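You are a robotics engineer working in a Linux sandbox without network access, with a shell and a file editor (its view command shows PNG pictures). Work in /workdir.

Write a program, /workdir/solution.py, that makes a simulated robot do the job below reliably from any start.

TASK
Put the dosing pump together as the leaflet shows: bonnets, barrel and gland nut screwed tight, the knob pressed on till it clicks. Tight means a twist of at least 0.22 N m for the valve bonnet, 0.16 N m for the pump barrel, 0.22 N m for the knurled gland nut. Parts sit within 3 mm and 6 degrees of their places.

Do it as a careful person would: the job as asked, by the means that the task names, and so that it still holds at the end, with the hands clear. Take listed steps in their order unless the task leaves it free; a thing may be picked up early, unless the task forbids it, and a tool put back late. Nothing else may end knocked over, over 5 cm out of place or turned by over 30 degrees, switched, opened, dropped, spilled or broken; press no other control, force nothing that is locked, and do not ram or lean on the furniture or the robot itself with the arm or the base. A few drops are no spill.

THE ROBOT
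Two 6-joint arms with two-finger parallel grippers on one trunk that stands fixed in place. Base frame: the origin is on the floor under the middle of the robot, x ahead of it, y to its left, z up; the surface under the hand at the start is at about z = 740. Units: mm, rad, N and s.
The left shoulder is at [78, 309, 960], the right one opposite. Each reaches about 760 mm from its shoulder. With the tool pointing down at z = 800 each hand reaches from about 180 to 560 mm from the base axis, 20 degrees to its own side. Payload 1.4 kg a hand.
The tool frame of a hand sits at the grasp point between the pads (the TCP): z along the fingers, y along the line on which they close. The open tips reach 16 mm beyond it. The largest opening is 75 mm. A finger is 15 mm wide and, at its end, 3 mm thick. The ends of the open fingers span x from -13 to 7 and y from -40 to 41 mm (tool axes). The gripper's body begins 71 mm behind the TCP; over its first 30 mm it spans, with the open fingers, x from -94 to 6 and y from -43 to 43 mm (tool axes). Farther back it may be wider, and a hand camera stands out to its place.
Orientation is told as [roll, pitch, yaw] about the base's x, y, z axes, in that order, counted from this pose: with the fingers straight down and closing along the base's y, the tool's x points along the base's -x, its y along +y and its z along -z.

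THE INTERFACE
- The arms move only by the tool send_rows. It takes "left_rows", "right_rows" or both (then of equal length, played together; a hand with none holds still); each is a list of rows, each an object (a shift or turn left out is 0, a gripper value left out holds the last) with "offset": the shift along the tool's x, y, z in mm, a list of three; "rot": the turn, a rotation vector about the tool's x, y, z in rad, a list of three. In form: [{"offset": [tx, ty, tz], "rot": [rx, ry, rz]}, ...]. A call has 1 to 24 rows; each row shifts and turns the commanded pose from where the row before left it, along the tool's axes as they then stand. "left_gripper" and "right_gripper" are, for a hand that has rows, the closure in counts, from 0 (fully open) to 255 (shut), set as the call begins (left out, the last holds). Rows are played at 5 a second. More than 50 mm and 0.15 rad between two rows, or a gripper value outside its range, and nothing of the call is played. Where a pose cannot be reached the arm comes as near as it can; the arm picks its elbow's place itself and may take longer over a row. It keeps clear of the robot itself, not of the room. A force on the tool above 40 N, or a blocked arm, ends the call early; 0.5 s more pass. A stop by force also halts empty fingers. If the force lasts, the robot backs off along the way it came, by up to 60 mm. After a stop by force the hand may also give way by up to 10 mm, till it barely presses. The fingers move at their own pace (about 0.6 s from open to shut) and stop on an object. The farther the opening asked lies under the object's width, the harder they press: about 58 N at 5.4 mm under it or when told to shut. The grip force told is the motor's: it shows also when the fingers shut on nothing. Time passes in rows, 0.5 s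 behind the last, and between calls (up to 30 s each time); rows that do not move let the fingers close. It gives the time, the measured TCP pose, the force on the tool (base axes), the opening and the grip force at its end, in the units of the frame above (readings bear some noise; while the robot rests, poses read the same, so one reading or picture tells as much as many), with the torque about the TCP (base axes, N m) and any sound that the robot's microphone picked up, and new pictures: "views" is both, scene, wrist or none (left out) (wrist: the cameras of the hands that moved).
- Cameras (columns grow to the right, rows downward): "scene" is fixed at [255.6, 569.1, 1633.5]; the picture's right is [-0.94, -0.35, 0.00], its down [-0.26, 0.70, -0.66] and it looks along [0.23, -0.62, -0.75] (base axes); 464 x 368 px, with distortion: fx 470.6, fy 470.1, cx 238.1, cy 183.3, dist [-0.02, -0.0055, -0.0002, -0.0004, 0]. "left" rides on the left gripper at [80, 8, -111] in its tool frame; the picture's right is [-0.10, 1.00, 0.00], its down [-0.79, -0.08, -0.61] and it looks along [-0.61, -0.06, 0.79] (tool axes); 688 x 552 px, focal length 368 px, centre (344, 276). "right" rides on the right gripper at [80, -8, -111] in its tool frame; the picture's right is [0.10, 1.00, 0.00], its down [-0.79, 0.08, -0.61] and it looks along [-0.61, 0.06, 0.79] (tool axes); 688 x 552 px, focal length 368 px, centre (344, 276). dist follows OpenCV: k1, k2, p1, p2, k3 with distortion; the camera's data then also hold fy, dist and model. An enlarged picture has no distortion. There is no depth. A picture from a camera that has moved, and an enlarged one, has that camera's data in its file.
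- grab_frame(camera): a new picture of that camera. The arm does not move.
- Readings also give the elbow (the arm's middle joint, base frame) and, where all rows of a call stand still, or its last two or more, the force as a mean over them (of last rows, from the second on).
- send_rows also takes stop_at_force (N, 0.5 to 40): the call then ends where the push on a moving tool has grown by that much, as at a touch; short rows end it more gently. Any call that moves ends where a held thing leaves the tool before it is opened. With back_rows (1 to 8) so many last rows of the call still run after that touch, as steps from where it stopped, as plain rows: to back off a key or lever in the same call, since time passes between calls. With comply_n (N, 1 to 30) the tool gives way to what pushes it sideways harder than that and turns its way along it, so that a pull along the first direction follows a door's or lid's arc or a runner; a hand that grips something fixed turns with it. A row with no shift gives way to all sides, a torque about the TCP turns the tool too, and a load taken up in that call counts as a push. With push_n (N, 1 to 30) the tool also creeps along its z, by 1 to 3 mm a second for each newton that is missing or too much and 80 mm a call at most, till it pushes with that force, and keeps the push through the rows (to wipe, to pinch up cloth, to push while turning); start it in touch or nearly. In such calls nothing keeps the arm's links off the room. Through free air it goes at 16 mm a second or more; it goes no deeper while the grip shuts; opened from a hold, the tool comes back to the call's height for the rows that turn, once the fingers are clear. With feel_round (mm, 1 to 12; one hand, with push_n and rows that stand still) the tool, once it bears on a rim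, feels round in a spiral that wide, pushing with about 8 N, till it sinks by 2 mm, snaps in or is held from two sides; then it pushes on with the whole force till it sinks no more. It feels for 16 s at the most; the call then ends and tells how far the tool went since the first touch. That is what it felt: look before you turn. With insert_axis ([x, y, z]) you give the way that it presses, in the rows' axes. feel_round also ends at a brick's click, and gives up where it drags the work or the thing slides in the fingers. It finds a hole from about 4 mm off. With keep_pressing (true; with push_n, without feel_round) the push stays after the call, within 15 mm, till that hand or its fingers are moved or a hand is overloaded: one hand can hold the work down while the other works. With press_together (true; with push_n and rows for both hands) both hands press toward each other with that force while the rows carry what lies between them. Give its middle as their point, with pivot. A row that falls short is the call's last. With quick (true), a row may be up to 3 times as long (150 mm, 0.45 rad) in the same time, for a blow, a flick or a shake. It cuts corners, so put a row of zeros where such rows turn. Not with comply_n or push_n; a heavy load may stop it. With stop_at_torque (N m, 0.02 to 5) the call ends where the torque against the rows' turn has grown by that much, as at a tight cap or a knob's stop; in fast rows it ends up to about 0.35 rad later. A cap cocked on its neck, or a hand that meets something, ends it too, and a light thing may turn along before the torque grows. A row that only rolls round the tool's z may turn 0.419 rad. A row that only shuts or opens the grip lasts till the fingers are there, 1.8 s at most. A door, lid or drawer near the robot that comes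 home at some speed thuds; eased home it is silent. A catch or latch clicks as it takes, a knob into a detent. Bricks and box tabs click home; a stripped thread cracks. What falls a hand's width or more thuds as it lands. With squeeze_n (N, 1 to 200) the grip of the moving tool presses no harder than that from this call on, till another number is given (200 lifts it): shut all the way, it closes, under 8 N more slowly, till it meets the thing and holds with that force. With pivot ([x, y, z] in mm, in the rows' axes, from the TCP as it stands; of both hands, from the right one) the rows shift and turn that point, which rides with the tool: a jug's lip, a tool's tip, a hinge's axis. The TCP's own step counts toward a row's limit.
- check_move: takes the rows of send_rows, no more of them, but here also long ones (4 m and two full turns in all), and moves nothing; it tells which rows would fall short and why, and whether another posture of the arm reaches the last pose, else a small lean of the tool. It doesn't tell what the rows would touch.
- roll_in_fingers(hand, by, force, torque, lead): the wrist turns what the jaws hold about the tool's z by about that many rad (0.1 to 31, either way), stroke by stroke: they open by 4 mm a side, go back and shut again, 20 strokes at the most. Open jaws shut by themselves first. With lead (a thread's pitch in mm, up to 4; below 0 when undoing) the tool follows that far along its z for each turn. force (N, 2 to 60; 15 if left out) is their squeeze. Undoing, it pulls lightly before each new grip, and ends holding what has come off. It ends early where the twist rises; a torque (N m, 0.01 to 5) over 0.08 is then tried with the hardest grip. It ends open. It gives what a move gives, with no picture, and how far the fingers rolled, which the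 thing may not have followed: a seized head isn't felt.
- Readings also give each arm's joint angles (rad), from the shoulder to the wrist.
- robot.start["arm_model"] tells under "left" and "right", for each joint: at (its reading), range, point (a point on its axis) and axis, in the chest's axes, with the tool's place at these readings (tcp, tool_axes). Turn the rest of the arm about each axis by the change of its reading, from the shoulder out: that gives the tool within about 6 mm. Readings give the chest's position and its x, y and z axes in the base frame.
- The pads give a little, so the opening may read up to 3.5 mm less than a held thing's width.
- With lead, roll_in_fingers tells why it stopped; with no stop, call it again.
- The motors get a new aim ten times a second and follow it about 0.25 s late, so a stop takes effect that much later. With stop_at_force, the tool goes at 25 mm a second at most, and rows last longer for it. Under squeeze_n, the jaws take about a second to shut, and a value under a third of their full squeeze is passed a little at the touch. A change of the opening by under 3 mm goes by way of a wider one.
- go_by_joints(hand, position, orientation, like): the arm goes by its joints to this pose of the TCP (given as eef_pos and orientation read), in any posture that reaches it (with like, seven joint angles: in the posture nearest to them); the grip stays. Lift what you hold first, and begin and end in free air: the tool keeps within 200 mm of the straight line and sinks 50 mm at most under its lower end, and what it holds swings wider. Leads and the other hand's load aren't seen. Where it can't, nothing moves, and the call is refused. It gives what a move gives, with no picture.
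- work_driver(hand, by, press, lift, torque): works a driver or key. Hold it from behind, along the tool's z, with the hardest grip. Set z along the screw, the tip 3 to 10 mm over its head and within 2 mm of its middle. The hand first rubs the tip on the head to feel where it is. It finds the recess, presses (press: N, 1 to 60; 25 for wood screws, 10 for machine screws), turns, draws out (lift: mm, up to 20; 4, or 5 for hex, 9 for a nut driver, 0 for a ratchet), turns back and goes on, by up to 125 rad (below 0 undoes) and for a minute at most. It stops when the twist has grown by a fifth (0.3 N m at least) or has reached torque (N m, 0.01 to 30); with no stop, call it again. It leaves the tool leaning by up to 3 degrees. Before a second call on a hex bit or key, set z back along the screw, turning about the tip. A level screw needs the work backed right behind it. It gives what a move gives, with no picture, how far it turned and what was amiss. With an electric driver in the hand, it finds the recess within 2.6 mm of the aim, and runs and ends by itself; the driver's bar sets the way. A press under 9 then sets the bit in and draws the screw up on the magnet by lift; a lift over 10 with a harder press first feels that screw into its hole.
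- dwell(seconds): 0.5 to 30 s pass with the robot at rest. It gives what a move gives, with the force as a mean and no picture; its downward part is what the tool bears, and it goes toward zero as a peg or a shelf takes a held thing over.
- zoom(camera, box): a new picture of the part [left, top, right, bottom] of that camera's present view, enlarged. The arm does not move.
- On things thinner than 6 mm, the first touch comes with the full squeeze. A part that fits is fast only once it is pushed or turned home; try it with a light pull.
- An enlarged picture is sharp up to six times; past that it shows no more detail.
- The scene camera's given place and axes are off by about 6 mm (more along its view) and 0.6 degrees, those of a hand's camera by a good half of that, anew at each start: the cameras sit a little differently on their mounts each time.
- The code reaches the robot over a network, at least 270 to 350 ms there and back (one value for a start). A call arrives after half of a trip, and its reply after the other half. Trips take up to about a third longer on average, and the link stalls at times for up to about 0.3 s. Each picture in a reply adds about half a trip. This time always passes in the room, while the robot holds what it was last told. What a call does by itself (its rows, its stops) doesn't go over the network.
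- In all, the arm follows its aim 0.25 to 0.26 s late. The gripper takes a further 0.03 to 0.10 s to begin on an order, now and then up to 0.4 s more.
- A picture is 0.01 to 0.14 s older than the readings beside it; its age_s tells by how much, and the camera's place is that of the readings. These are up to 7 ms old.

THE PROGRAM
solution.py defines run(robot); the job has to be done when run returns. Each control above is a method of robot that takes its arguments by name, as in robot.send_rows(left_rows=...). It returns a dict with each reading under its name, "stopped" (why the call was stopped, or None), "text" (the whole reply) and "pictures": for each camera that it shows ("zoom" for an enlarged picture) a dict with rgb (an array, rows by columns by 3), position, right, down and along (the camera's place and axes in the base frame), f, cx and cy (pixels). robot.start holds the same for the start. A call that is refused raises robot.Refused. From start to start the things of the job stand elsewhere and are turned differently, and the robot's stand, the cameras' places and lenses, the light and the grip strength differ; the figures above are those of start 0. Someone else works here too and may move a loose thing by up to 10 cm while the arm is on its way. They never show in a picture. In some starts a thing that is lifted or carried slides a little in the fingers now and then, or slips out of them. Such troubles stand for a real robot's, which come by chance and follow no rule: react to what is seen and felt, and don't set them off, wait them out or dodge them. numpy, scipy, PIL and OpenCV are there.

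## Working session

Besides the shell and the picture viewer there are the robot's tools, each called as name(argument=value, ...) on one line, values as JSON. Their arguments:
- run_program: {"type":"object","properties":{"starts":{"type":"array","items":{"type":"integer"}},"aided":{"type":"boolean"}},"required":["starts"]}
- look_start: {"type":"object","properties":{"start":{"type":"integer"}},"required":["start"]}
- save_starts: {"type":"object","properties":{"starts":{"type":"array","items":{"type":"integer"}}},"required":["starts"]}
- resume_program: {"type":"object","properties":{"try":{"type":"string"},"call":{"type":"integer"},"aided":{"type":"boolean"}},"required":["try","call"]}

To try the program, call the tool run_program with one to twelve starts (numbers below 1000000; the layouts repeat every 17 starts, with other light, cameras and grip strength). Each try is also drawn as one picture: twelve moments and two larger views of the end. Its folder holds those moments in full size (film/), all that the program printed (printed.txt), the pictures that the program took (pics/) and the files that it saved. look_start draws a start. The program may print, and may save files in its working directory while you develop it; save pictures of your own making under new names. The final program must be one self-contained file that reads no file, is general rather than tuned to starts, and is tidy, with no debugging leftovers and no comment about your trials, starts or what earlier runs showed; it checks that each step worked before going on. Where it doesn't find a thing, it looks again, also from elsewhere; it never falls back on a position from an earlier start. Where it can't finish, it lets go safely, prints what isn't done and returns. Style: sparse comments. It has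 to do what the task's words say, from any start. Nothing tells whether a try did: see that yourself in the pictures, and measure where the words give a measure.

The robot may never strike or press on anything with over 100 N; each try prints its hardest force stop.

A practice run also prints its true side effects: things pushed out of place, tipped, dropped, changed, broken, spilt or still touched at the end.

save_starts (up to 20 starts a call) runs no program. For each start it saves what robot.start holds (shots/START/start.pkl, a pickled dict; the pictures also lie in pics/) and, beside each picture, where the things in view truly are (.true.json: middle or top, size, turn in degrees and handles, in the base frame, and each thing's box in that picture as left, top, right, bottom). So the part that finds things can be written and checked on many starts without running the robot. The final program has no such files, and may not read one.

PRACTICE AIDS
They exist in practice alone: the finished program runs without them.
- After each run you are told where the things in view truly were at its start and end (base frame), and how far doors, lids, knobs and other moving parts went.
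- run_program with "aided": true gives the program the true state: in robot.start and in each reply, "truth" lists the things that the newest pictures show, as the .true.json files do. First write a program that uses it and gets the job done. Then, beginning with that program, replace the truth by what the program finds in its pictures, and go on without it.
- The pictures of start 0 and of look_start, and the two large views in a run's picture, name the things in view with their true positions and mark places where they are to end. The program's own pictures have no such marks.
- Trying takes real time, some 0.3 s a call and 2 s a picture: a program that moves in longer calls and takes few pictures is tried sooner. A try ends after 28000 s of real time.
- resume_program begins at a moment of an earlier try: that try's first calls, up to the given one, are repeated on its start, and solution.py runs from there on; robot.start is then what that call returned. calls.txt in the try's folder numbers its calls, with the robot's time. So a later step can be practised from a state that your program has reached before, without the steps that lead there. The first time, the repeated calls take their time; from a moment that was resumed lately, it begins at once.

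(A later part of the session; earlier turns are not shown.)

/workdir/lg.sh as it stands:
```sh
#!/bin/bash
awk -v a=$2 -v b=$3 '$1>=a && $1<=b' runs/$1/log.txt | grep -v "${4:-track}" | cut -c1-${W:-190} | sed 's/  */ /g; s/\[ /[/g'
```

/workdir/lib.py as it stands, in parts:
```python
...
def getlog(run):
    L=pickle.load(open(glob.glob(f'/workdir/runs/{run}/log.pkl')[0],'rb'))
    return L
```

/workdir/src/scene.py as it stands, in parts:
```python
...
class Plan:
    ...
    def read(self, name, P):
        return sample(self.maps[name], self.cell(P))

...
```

run_program(starts=[20,25,77,18,30], aided=true)

```text
start 20: the program ran to its end; ended at 519 s after 117 calls; force stops 0; side effects: none; picture: runs/021_start20/film.png
truly, at the start (base frame, mm): valve seat middle [467.0, 116.0, 748.0], turned 145.0 degrees; poppet middle [447.0, -117.0, 755.0], turned 103.0 degrees; valve spring middle [293.0, 105.0, 748.0], turned -136.0 degrees; valve seat middle [514.0, 222.0, 748.0], turned 41.0 degrees; poppet middle [325.0, 29.0, 755.0], turned -141.0 degrees; valve spring middle [309.0, 75.0, 747.0], turned 114.0 degrees; seal ring middle [532.0, 157.0, 744.0], turned -14.0 degrees; piston middle [712.0, -46.0, 792.0], turned -100.0 degrees; guide bush middle [681.0, 31.0, 748.0], turned -51.0 degrees; valve bonnet middle [367.0, -148.0, 775.0], turned 60.0 degrees; valve bonnet middle [587.0, 34.0, 775.0], turned 108.0 degrees; pump barrel middle [567.0, -202.0, 780.0], turned -94.0 degrees; knurled gland nut middle [667.0, -291.0, 752.0], turned -151.0 degrees; rod knob middle [310.0, -28.0, 751.0], turned 19.0 degrees; leaflet middle [701.0, 251.0, 873.0], turned -49.0 degrees
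truly, at the end (base frame, mm): valve seat middle [394.0, 80.0, 796.0], turned 123.0 degrees; poppet middle [504.0, -31.0, 806.0], turned 116.0 degrees; valve spring middle [293.0, 105.0, 748.0], turned -136.0 degrees; valve seat middle [504.0, -30.0, 796.0], turned 14.0 degrees; poppet middle [395.0, 80.0, 806.0], turned -129.0 degrees; valve spring middle [309.0, 75.0, 747.0], turned 114.0 degrees; seal ring middle [532.0, 157.0, 744.0], turned -14.0 degrees; piston middle [712.0, -46.0, 792.0], turned -100.0 degrees; guide bush middle [681.0, 31.0, 748.0], turned -51.0 degrees; valve bonnet middle [367.0, -148.0, 775.0], turned 60.0 degrees; valve bonnet middle [587.0, 34.0, 775.0], turned 108.0 degrees; pump barrel middle [567.0, -202.0, 780.0], turned -94.0 degrees; knurled gland nut middle [667.0, -291.0, 752.0], turned -151.0 degrees; rod knob middle [310.0, -28.0, 751.0], turned 19.0 degrees
left: ['spring', 'spring', 'bonnet', 'bonnet', 'ring', 'barrel', 'piston', 'bush', 'nut', 'knob']

start 25: the program ran to its end; ended at 1582 s after 398 calls; force stops 0; side effects: none; picture: runs/021_start25/film.png
truly, at the start (base frame, mm): valve seat middle [371.0, -62.0, 748.0], turned 82.0 degrees; poppet middle [428.0, -111.0, 755.0], turned -179.0 degrees; valve spring middle [592.0, 32.0, 747.0], turned -90.0 degrees; valve seat middle [384.0, 243.0, 748.0], turned 175.0 degrees; poppet middle [567.0, -123.0, 755.0], turned 2.0 degrees; valve spring middle [330.0, -13.0, 748.0], turned -76.0 degrees; seal ring middle [308.0, -126.0, 744.0], turned 69.0 degrees; piston middle [509.0, -408.0, 792.0], turned -82.0 degrees; guide bush middle [405.0, -321.0, 748.0], turned -83.0 degrees; valve bonnet middle [620.0, 87.0, 775.0], turned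 58.0 degrees; valve bonnet middle [616.0, -147.0, 775.0], turned -81.0 degrees; pump barrel middle [296.0, -277.0, 780.0], turned -164.0 degrees; knurled gland nut middle [440.0, -574.0, 752.0], turned 70.0 degrees; rod knob middle [489.0, -342.0, 751.0], turned 132.0 degrees
truly, at the end (base frame, mm): poppet middle [486.0, -73.0, 806.0], turned -154.0 degrees; valve spring middle [487.0, -73.0, 822.0], turned 52.0 degrees; valve seat middle [486.0, -73.0, 796.0], turned 103.0 degrees; piston middle [485.0, -151.0, 854.0], turned -49.0 degrees; guide bush middle [486.0, -151.0, 863.0], turned -40.0 degrees; valve bonnet middle [485.0, -72.0, 818.0], turned 29.0 degrees; valve bonnet middle [485.0, -228.0, 818.0], turned -89.0 degrees; pump barrel middle [485.0, -150.0, 823.0], turned -45.0 degrees; knurled gland nut middle [485.0, -150.0, 863.0], turned 116.0 degrees; rod knob middle [485.0, -151.0, 907.0], turned 157.0 degrees
left: []

start 77: the program ran to its end; ended at 1703 s after 431 calls; force stops 0; side effects: none; picture: runs/021_start77/film.png
truly, at the start (base frame, mm): valve seat middle [375.0, 286.0, 748.0], turned 92.0 degrees; poppet middle [362.0, 175.0, 755.0], turned 103.0 degrees; valve spring middle [535.0, 148.0, 766.0], turned 13.0 degrees; valve seat middle [610.0, 293.0, 748.0], turned 155.0 degrees; poppet middle [676.0, 157.0, 755.0], turned -136.0 degrees; valve spring middle [432.0, 137.0, 748.0], turned -117.0 degrees; seal ring middle [354.0, 99.0, 744.0], turned 173.0 degrees; piston middle [341.0, -214.0, 792.0], turned 167.0 degrees; guide bush middle [581.0, -177.0, 748.0], turned -19.0 degrees; valve bonnet middle [602.0, 91.0, 775.0], turned -133.0 degrees; valve bonnet middle [633.0, -22.0, 775.0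], turned 177.0 degrees; pump barrel middle [437.0, -311.0, 780.0], turned -96.0 degrees; knurled gland nut middle [482.0, -452.0, 752.0], turned 164.0 degrees; rod knob middle [378.0, -98.0, 751.0], turned 109.0 degrees
truly, at the end (base frame, mm): valve seat middle [485.0, -129.0, 796.0], turned 111.0 degrees; poppet middle [486.0, -129.0, 806.0], turned -169.0 degrees; valve spring middle [485.0, -129.0, 822.0], turned 150.0 degrees; piston middle [485.0, -50.0, 854.0], turned -131.0 degrees; valve bonnet middle [485.0, 28.0, 818.0], turned -153.0 degrees; valve bonnet middle [485.0, -128.0, 818.0], turned 141.0 degrees; pump barrel middle [485.0, -50.0, 823.0], turned -65.0 degrees; knurled gland nut middle [485.0, -50.0, 863.0], turned -154.0 degrees; rod knob middle [485.0, -49.0, 907.0], turned 107.0 degrees
left: []

start 18: the program ran to its end; ended at 1955 s after 526 calls; force stops 0; side effects: none; picture: runs/021_start18/film.png
truly, at the start (base frame, mm): valve seat middle [393.0, 61.0, 748.0], turned 171.0 degrees; poppet middle [348.0, 277.0, 755.0], turned -135.0 degrees; valve spring middle [445.0, 248.0, 751.0], turned 83.0 degrees; valve seat middle [301.0, 141.0, 748.0], turned 39.0 degrees; poppet middle [660.0, 126.0, 755.0], turned 126.0 degrees; valve spring middle [376.0, 386.0, 748.0], turned -106.0 degrees; seal ring middle [356.0, -26.0, 744.0], turned -138.0 degrees; piston middle [574.0, -50.0, 792.0], turned 69.0 degrees; guide bush middle [656.0, -216.0, 748.0], turned -131.0 degrees; valve bonnet middle [594.0, 86.0, 775.0], turned 88.0 degrees; valve bonnet middle [361.0, 126.0, 775.0], turned 77.0 degrees; pump barrel middle [451.0, -309.0, 780.0], turned 179.0 degrees; knurled gland nut middle [525.0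, -248.0, 752.0], turned -3.0 degrees; rod knob middle [312.0, -178.0, 751.0], turned 23.0 degrees
truly, at the end (base frame, mm): piston middle [485.0, 50.0, 854.0], turned 81.0 degrees; guide bush middle [485.0, 50.0, 863.0], turned -70.0 degrees; valve bonnet middle [485.0, -28.0, 818.0], turned 84.0 degrees; valve bonnet middle [485.0, 128.0, 818.0], turned 87.0 degrees; pump barrel middle [485.0, 50.0, 823.0], turned -139.0 degrees; knurled gland nut middle [485.0, 50.0, 863.0], turned 22.0 degrees; rod knob middle [485.0, 50.0, 907.0], turned 55.0 degrees
left: []

start 30: the program ran to its end; ended at 1869 s after 500 calls; force stops 0; side effects: none; picture: runs/021_start30/film.png
truly, at the start (base frame, mm): valve seat middle [343.0, -8.0, 748.0], turned 120.0 degrees; poppet middle [628.0, 21.0, 755.0], turned -131.0 degrees; valve spring middle [364.0, 199.0, 748.0], turned -29.0 degrees; valve seat middle [421.0, -8.0, 748.0], turned 96.0 degrees; poppet middle [752.0, 365.0, 755.0], turned 82.0 degrees; seal ring middle [442.0, 67.0, 744.0], turned 9.0 degrees; piston middle [505.0, -261.0, 792.0], turned -172.0 degrees; guide bush middle [577.0, -216.0, 748.0], turned -140.0 degrees; valve bonnet middle [409.0, 287.0, 775.0], turned 1.0 degrees; valve bonnet middle [400.0, 140.0, 775.0], turned 112.0 degrees; pump barrel middle [408.0, -306.0, 780.0], turned 101.0 degrees; knurled gland nut middle [409.0, -79.0, 752.0], turned -34.0 degrees; rod knob middle [651.0, 168.0, 751.0], turned 0.0 degrees
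truly, at the end (base frame, mm): poppet middle [536.0, 127.0, 806.0], turned 58.0 degrees; valve spring middle [537.0, 127.0, 822.0], turned 170.0 degrees; piston middle [535.0, 49.0, 854.0], turned -141.0 degrees; guide bush middle [534.0, 49.0, 863.0], turned -113.0 degrees; valve bonnet middle [535.0, 128.0, 818.0], turned 5.0 degrees; valve bonnet middle [535.0, -28.0, 818.0], turned 82.0 degrees; pump barrel middle [535.0, 50.0, 823.0], turned 174.0 degrees; knurled gland nut middle [535.0, 50.0, 863.0], turned -23.0 degrees; rod knob middle [534.0, 48.0, 907.0], turned -15.0 degrees
left: []
```

```bash
cd /workdir; ./lg.sh 021_start20 0 200 "track\|turn\|shut\|CHECK\|gate\|hover\|load\|reading\|down" | cut -c1-330; for s in 25 77 18 30; do echo == $s; grep -h "MOVED\|TROUBLE\|SLID\|SEARCH\|CPU\|stray\|shielded\|sits.*False" runs/021_start$s/log.txt | cut -c1-150 | sed 's/  */ /g; s/\[ /[/g'; done
```

```text
20 spring? [292.21 102.89 752. ] 0.70 [293.74 100.65 740.82] [0.02 -0.02 1. ]
22 spring? [307.12 72.44 752. ] 0.64 [306.87 72.33 754.78] [0.9 0.43 -0.02]
24 spring? [308. 71.12 747.28] 0.57 [307.58 71.46 751.31] [-0.91 -0.41 -0.04]
24 [('boss', [449.0, 23.0, 790.0]), ('port', [504.0, -32.0, 788.0]), ('port', [393.0, 78.0, 788.0]), ('ring', [530.0, 156.0, 744.0]), ('nut', [667.0, -291.0, 752.0]), ('seat', [512.0, 220.0,
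24 fetch seat 0.26 inf 15
24 take seat [512.13 220.28 748.49] 0.26 left [30. -10.01 0. ]
35 seen [-1.08 0.58 0.58] [-1.5, 0.6, 3.5] [([505.0, -30.0, 797.0], 13.0, 1)]
38 sits? seat True [0.79 -0.11 -0.08] 0.49 [([505.0, -30.0, 796.0], 13.0, 0)]
38 fetch seat 0.20 inf 21
38 take seat [465.62 113.99 748.51] 0.20 left [15. 20.35 0. ]
41 stray? seat 0.78 1.24 [477.98 207.62 747.9 ] [-0. -0. 1.]
41 MOVED seat [465.6 113.96 748.51] [476.74 206.65 748.43]
41 TROUBLE the seat was moved
42 fetch seat 0.13 inf 18
42 take seat [476.74 206.65 748.43] 0.13 left [15. -12.64 0. ]
51 seen [-0.06 -0.44 0.62] [-0.9, -0.1, 4.4] [([394.0, 80.0, 797.0], 124.0, 1)]
54 sits? seat True [1.03 -0.41 -0.26] 0.22 [([394.0, 80.0, 796.0], 124.0, 0)]
54 fetch poppet 0.22 inf 24
54 take poppet [446.38 -119.99 754.98] 0.21 left [30. -47.39 0. ]
63 seen [-0.16 0.01 0.66] [-0.7, 0.0, 0.8] [([505.0, -29.0, 807.0], 113.0, 1)]
66 sits? poppet True [-0.13 -0.89 -0.55] 0.30 [([504.0, -31.0, 806.0], 116.0, 0)]
66 fetch poppet 0.01 inf 32
66 take poppet [323.67 25.62 755.04] 0.01 left [15. -46.15 0. ]
75 seen [0.26 -0.02 1.06] [-1.3, -0.6, 4.5] [([395.0, 80.0, 807.0], -129.0, 0)]
78 sits? poppet True [0.73 -0.05 -0.54] 0.34 [([395.0, 80.0, 806.0], -129.0, 0)]
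78 fetch spring 3.57 4.38 67
78 take spring [307.83 71.28 748.29] 1.93 right [-41.28 21.05 -90.28]
81 STOP t: 362.8 None
81 TROUBLE the right arm was stopped: out of reach
82 fetch spring 3.27 4.01 67
82 take spring [307.83 71.28 748.29] 1.63 right [-41.28 21.05 -90.28]
84 STOP t: 376.8 None
84 TROUBLE the right arm was stopped: out of reach
85 fetch spring 4.27 4.53 67
85 take spring [307.83 71.28 748.29] 2.63 right [-41.28 21.05 -90.28]
87 STOP t: 391.4 None
87 TROUBLE the right arm was stopped: out of reach
88 fetch spring 4.34 4.53 67
88 take spring [307.83 71.28 748.29] 2.25 left [-41.28 21.05 -90.28]
92 STOP t: 417.2 None
92 TROUBLE the left arm was stopped: out of reach
93 fetch spring 4.04 4.38 67
93 take spring [307.83 71.28 748.29] 1.95 left [-41.28 21.05 -90.28]
95 STOP t: 430.5 None
95 TROUBLE the left arm was stopped: out of reach
96 fetch spring 5.04 4.51 67
96 take spring [307.83 71.28 748.29] 2.95 left [-41.28 21.05 -90.28]
98 STOP t: 444.4 None
98 TROUBLE the left arm was stopped: out of reach
99 fetch spring 5.74 4.51 67
99 take spring [307.83 71.28 748.29] 2.07 left [50.28 -158.95 90.28]
101 STOP t: 457.8 None
101 TROUBLE the left arm was stopped: out of reach
102 fetch spring 5.74 4.51 67
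102 take spring [307.83 71.28 748.29] 2.07 left [50.28 -158.95 90.28]
104 STOP t: 471.1 None
104 TROUBLE the left arm was stopped: out of reach
105 fetch spring 6.57 5.51 67
105 take spring [307.83 71.28 748.29] 4.93 right [-41.28 21.05 -90.28]
109 STOP t: 494.2 None
109 TROUBLE the right arm was stopped: out of reach
110 fetch spring 6.27 6.66 67
110 take spring [307.83 71.28 748.29] 4.63 right [-41.28 21.05 -90.28]
112 STOP t: 506.7 None
112 TROUBLE the right arm was stopped: out of reach
112 GIVE UP the right arm was stopped: out of reach
117 CPU 227.65 810.42 587
== 25
398 CPU 313.96 1970.90 658
== 77
49 TROUBLE the seat doesn't go in
431 CPU 340.42 2224.85 574
== 18
22 shielded spring 4.03 4.03
309 sits? piston False [0. 0. 0.] False [([482.0, 53.0, 853.0], 82.0, 5)]
315 stray? bush 0.22 0.34 [690.32 -188.38 748.03] [-0.06 -0.05 1. ]
315 TROUBLE the bush isn't where it was
316 SEARCH bush [649.62 -225.84 746.97]
318 stray? bush 0.78 1.24 [648.81 -226.51 745.37] [0.01 0. 1. ]
320 sits? piston False [0. 0. 0.] False [([482.0, 53.0, 853.0], 82.0, 5)]
333 TROUBLE the bush doesn't go in
349 TROUBLE the bush doesn't go in
379 TROUBLE the bush doesn't go in
416 TROUBLE the nut doesn't go in
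431 TROUBLE the nut doesn't go in
500 TROUBLE the knob isn't where it was
501 SEARCH knob [305.83 -184.07 751.44]
505 stray? knob 0.76 1.21 [305.45 -183.63 754.14] [0.02 -0.03 1. ]
526 CPU 353.96 2469.78 535
== 30
26 shielded poppet 5.91 5.91
56 TROUBLE the poppet can't be reached
57 SEARCH poppet [741.89 360.27 753.85]
59 stray? poppet 0.77 1.23 [741.29 360.21 753.59] [0. -0. 1.]
63 TROUBLE the fingers don't get round the poppet
78 TROUBLE the poppet doesn't go in
398 TROUBLE the bush doesn't go in
500 CPU 337.51 2415.87 652
```

```bash
cd /workdir && python - <<'E'
import os; os.environ['MODS']='kin'
exec(open('lib.py').read())
L=getlog('021_start20')
for i in (81,92,101):
    n,kw,e=L[i]; print(i,n,len(kw.get('right_rows') or kw.get('left_rows'))); print('\n'.join(l for l in e['text'].split('\n') if not l.startswith(('chest','left_ft','right_ft','left_wr','right_wr','left_fi','right_fi','left_g','right_g','left_el','right_el')))[:900])
E
./lg.sh 021_start18 296 440 "track\|turn\|shut\|CHECK\|down\|fetch\|take" | cut -c1-170
```

```text
81 send_rows 24
t: 362.8
left_eef_pos: [194.7, 576.6, 989.7]
left_orientation: [0.028, -0.12, 1.032]
left_joint angles: [-1.098, 0.19, 0.0, 1.564, 1.264, 1.592, -0.065]
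right_eef_pos: [313.8, 59.2, 806.5]
right_orientation: [-0.026, -0.71, 0.387]
right_joint angles: [1.072, 0.52, 0.0, 2.007, 0.044, 2.018, 0.56]
right hand out of reach, approached as far as the arm can: row 22 (row 22: the arm would meet the robot's body; short by 8.0 mm and 0.017 rad)
right joints allow a turn about the tool's z of: [0.0, -2.618]
92 send_rows 22
t: 417.2
left_eef_pos: [313.8, 92.8, 807.9]
left_orientation: [0.094, -0.883, 0.405]
left_joint angles: [0.998, 0.428, 0.0, 2.176, 0.485, 2.456, 1.422]
left hand out of reach, approached as far as the arm can: row 19 (row 19: the arm would meet the robot's body; short by 12.0 mm and 0.035 rad)
right_eef_pos: [201.7, -562.8, 987.1]
right_orientation: [0.009, -0.075, -1.173]
right_joint angles: [-1.089, 0.199, 0.0, 1.567, 1.299, 1.567, 0.082]
left joints allow a turn about the tool's z of: [0.0, -0.524]
101 send_rows 6
t: 457.8
left_eef_pos: [314.6, 92.7, 808.0]
left_orientation: [0.084, -0.889, 0.417]
left_joint angles: [0.998, 0.426, 0.0, 2.178, 0.48, 2.461, 1.428]
left hand out of reach, approached as far as the arm can: row 1 (row 1: the arm would meet the robot's body; short by 14.0 mm and 0.07 rad)
right_eef_pos: [201.8, -564.5, 990.8]
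right_orientation: [0.011, -0.089, -1.175]
right_joint angles: [-1.093, 0.194, 0.0, 1.559, 1.3, 1.567, 0.08]
left joints allow a turn about the tool's z of: [0.0, -0.524]
298 load piston 0.79 [2.22 -0.11 -0.1 ] [0.37 0.19 -0.26]
298 hover [-6.34 4.91 -4.31] [39.16 34.51]
300 gate [0.56 0.35 0.11] [-0.01 -0.03 0.03 0.1 0.02 0.16]
302 reading [0.35 1.11 6.72]
303 pushed [-2.19 1.2 -1.51] [1.8, 0.6, 2.6]
305 load piston 0.27 [0.57 -0.12 -1.24] [0.71 0.47 -0.47]
305 seen [-1.26 1.15 -0.17] [1.0, -0.2, 5.6] [([484.0, 51.0, 854.0], 83.0, 2)]
309 sits? piston False [0. 0. 0.] False [([482.0, 53.0, 853.0], 82.0, 5)]
310 sits? piston True [-5.73 4.96 -0. ] 4.34 [([482.0, 53.0, 853.0], 82.0, 5)]
311 sits? piston True [-5.78 5.11 -0. ] 4.34 [([482.0, 53.0, 853.0], 82.0, 5)]
315 stray? bush 0.22 0.34 [690.32 -188.38 748.03] [-0.06 -0.05 1. ]
315 TROUBLE the bush isn't where it was
316 SEARCH bush [649.62 -225.84 746.97]
318 stray? bush 0.78 1.24 [648.81 -226.51 745.37] [0.01 0. 1. ]
320 sits? piston False [0. 0. 0.] False [([482.0, 53.0, 853.0], 82.0, 5)]
321 sits? piston True [-5.6 4.05 0.02] 4.49 [([482.0, 53.0, 853.0], 82.0, 5)]
328 load bush 0.76 [0.1 -0.08 2.87] [-0.24 -0.16 0.17]
328 hover [-7.65 2.48 -5.07] [39.11 35.57]
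330 gate [0.31 0.05 0.73] [0.1 -0. 0.15 -0.09 0.28 0.12]
332 reading [-0.97 3.47 7.68]
333 load bush 0.75 [-1.11 0.06 2.21] [-0.15 -0.12 0.11]
333 seen [-0.81 4.22 8.26] [-0.6, -0.4, 2.2] [([486.0, 56.0, 871.0], -98.0, 1)]
333 TROUBLE the bush doesn't go in
339 load bush 0.77 [-1. 0.08 1.78] [0.06 0.09 -0.05]
339 sits? piston True [-8.59 -1.39 -0.02] 3.95 [([481.0, 50.0, 853.0], 82.0, 5)]
340 load bush 0.77 [-0.91 0.08 1.68] [-0.01 0.05 0.01]
340 sits? piston True [-8.14 -1.16 -0.02] 1.72 [([481.0, 50.0, 853.0], 82.0, 5)]
342 load bush 0.75 [-0.86 0.11 1.58] [0. -0.02 -0. ]
342 hover [-3.93 -1.43 -5.87] [39.09 35.7 ]
344 gate [-1.09 2.31 1.23] [-0.27 0. 0.22 -0.08 0.31 0.07]
346 gate [-0.95 0.93 0.05] [0.02 0.02 -0.03 -0.01 0.45 -0.06]
348 reading [-0.28 3.3 7.16]
349 load bush 0.74 [-0.9 0.09 1.74] [-0.07 -0.11 0.05]
349 seen [-0.91 4.42 8.06] [-0.4, -0.3, 2.8] [([485.0, 56.0, 871.0], -98.0, 1)]
349 TROUBLE the bush doesn't go in
356 load bush 0.77 [-0.79 0.07 1.4 ] [0.05 0.19 -0.04]
356 hover [-9.43 0.91 -1. ] [51.55 35.73]
357 gate [0.75 -0.62 -1.64] [0.07 -0.27 -0.23 0.65 -0.12 0.06]
358 reading [2.04 2.79 2.47]
362 sits? piston True [-8.43 -1.95 -0.02] 1.74 [([481.0, 49.0, 853.0], 82.0, 5)]
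363 sits? piston True [-8.26 -1.8 -0.03] 1.43 [([481.0, 49.0, 853.0], 82.0, 5)]
373 load bush 0.68 [0.52 -0.17 0.76] [-0.25 0.29 0.15]
373 hover [-0.46 3.14 -0.47] [-31.34 30.17]
374 gate [0.62 -0.7 -1.01] [-0.04 -0.25 0.15 0.09 -0.05 -0.06]
376 reading [-0.04 -4.08 6.33]
377 pushed [-0.17 -4.02 6.03] [-0.9, 0.1, 6.9]
379 load bush 0.65 [-0.3 0.02 0.54] [-0.07 -0.13 0.04]
379 seen [0.07 -4.33 7.22] [-0.6, 0.1, 4.0] [([486.0, 45.0, 870.0], -69.0, 1)]
379 TROUBLE the bush doesn't go in
385 load bush 0.67 [-0.26 -0.15 0.46] [-0.07 0.29 0.05]
385 sits? piston True [-7.01 1.7 -0.03] 2.98 [([482.0, 50.0, 853.0], 81.0, 5)]
386 load bush 0.66 [-0.33 -0.08 0.56] [-0.01 0.12 0.01]
386 sits? piston True [-7.58 1.63 -0.01] 1.16 [([482.0, 50.0, 853.0], 81.0, 5)]
388 load bush 0.69 [-0.15 -0. 0.31] [-0.1 -0.08 0.06]
388 hover [-1.23 2.77 -2.05] [-31.32 30.45]
389 gate [-0.52 1.38 -0.44] [0.29 -0.15 0.26 -0.53 0.49 0.05]
391 gate [1.62 -1.48 0.42] [-0.03 -0.2 0.3 0.2 0.01 -0.14]
393 gate [2.01 -0.38 1.49] [0.03 -0.34 0.83 -0.43 -0.1 0.07]
395 gate [-0.15 0.06 -2.4 ] [0. -0.15 -0.28 0.35 -0.05 -0.05]
397 reading [-0.53 -1.29 4.5 ]
398 pushed [-1.61 0.17 -0.46] [-1.1, 1.4, 5.0]
400 load bush 0.61 [-0.25 0.15 0.15] [0.35 -0.6 -0.21]
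400 seen [-1.14 0.31 0.48] [-0.8, 0.7, 3.9] [([484.0, 49.0, 864.0], -68.0, 1)]
403 sits? bush True [-1.02 0.2 0.12] 0.30 [([484.0, 50.0, 863.0], -67.0, 0)]
404 sits? piston True [-2.12 0.39 -0.02] 1.61 [([484.0, 50.0, 854.0], 82.0, 2)]
412 load nut 0.75 [1.06 0.04 0.47] [-0.4 0.09 0.28]
412 hover [-8.26 5.31 -4.37] [39.06 35.33]
414 gate [-0.6 0.89 -0.08] [0.05 0.03 -0.1 0.12 0.37 -0.3 ]
416 reading [3.5 1.6 12.84]
416 seen [3.5 1.6 12.84] [-0.2, -1.5, 2.3] [([489.0, 52.0, 883.0], 30.0, 1)]
416 TROUBLE the nut doesn't go in
421 load nut 0.76 [0.32 0.07 -0.24] [-1.78 -0.31 1.32]
421 sits? bush True [-0.34 -0.03 0.65] 0.50 [([485.0, 51.0, 863.0], -68.0, 0)]
422 load nut 0.67 [0.15 -0.04 -0.27] [-0.09 -0.03 0.07]
422 sits? piston True [0.07 1.77 0.04] 1.28 [([485.0, 51.0, 854.0], 81.0, 2)]
424 load nut 0.76 [0.23 0.02 -0.37] [-0.02 -0.11 0.02]
424 hover [-4.64 0.83 -3.72] [39.06 37.58]
426 gate [0.18 1.51 0.41] [-0.02 -0.01 0. 0.26 0.24 -0.1 ]
428 gate [0.2 0.4 0.65] [0.06 -0.04 0.19 -0.1 0.28 0.14]
430 reading [1.28 1.93 7.27]
431 load nut 0.71 [0.86 0.05 -0.92] [-3.67 -0.72 3.09]
431 seen [1.19 1.84 5.61] [0.2, 0.2, -1.0] [([486.0, 52.0, 878.0], 30.0, 4)]
431 TROUBLE the nut doesn't go in
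437 load nut 0.77 [0.42 -0.03 -0.85] [0.02 -0.17 -0.02]
437 sits? bush True [-0.57 0.07 0.48] 0.64 [([485.0, 50.0, 863.0], -69.0, 0)]
438 load nut 0.71 [0.44 -0.04 -0.79] [-0.01 -0.08 0.01]
438 sits? piston True [-1.01 1.32 0.01] 1.29 [([484.0, 51.0, 854.0], 81.0, 2)]
440 load nut 0.75 [0.26 -0.06 -0.51] [0.05 0.01 -0.05]
440 hover [-8.88 6.75 4.66] [39.04 42.09]
```

```bash
cd /workdir && ls && wc -l src/*.py && cat build.sh && cat ex13.py
```

```text
__pycache__
an1.py
an10.py
an11.py
an12.py
an13.py
an2.py
an3.py
an4.py
an5.py
an6.py
an7.py
an8.py
an9.py
bak
build.sh
bundle.py
data
dt.py
dt2.py
e1.py
e2.py
e3.py
e4.py
ed.py
ex1.py
ex10.py
ex11.py
ex12.py
ex13.py
ex2.py
ex3.py
ex4.py
ex5.py
ex6.py
ex7.py
ex8.py
ex9.py
fb.py
fit1.py
fit2.py
fit3.py
fitlib.py
jt.py
kp.py
lay.py
lg.sh
lib.py
mont.py
ov.py
pics
pv.py
rect.py
refit.py
runs
shapes0.py
shapes1.py
shots
solution.py
sp1.py
sp2.py
src
start0
sv.py
sv2.py
t10.py
t11.py
t12.py
t5.py
t6.py
t7.py
t8.py
t9.py
t_kin.py
t_reach.py
tr.py
v
z1.py
z2.py
z3.py
z4.py
z5.py
z6.py
z7.py
   202 src/arm.py
    59 src/coil.py
    86 src/dev.py
    41 src/ex0.py
   685 src/job.py
   128 src/kin.py
   171 src/plan.py
   325 src/scene.py
   125 src/shapes.py
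   260 src/vision.py
   190 src/world.py
  2272 total
#!/bin/bash
cd /workdir; cat src/{kin,shapes,vision,coil,world,scene,arm,plan,job,dev}.py $1 > solution.py
if [ -n "$2" ]; then echo "STATE = base64.b64decode('$(base64 -w0 $2)')" >> solution.py; else echo "STATE = None" >> solution.py; fi
python -m py_compile solution.py
def run(robot):
    robot = Logged(robot); t0 = time.time()
    try:
        c = restore(STATE) if STATE else Assembly(robot)
        try:
            c.work() if STATE else c.assemble()
        except Trouble as trouble:
            log("GIVE UP", trouble)
        c.withdraw()
        print("left:", [k for k, _ in c.to_do()])
    except Exception:
        log(traceback.format_exc())
        print(traceback.format_exc()[-100:])
    finally:
        log("CPU", time.process_time(), time.time() - t0, __import__("resource").getrusage(0).ru_maxrss // 1000)
        robot.save()
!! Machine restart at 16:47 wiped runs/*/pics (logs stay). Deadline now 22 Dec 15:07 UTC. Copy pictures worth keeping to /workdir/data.
src/shapes.py (Shape/Coil/SHAPES), src/vision.py (View, candidates, fit_fingers, mask_fingers); lib.py = offline loader (exec's src modules). Finger tip x +-5.8, z 15, 2.9 thick; FINGER sections in vision.py.
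Use q=ik(reading) (more precise than joint readings). Nominal mount [80.3,+-8,-111].
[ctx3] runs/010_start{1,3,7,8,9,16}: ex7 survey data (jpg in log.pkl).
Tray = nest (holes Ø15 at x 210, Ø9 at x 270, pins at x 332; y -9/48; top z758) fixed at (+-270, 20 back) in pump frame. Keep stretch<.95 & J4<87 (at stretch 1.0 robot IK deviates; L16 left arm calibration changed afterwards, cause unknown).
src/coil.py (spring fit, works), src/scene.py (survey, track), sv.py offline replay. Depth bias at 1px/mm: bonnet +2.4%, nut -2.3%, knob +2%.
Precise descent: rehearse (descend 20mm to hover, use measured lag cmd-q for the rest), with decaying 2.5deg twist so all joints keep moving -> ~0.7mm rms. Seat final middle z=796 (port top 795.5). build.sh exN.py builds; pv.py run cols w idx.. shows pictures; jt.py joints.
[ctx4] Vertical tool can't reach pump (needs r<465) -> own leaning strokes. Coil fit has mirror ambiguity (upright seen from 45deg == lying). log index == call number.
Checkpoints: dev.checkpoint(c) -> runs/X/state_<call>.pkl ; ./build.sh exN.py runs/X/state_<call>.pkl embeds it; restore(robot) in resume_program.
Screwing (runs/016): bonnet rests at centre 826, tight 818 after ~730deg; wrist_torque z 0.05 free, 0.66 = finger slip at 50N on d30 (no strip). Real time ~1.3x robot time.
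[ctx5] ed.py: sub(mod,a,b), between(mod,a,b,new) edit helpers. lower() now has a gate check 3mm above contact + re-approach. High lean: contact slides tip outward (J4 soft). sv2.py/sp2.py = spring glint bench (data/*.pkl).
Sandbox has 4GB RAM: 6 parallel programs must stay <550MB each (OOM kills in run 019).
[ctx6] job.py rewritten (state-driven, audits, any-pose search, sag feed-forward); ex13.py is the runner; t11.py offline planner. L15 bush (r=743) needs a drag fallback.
```

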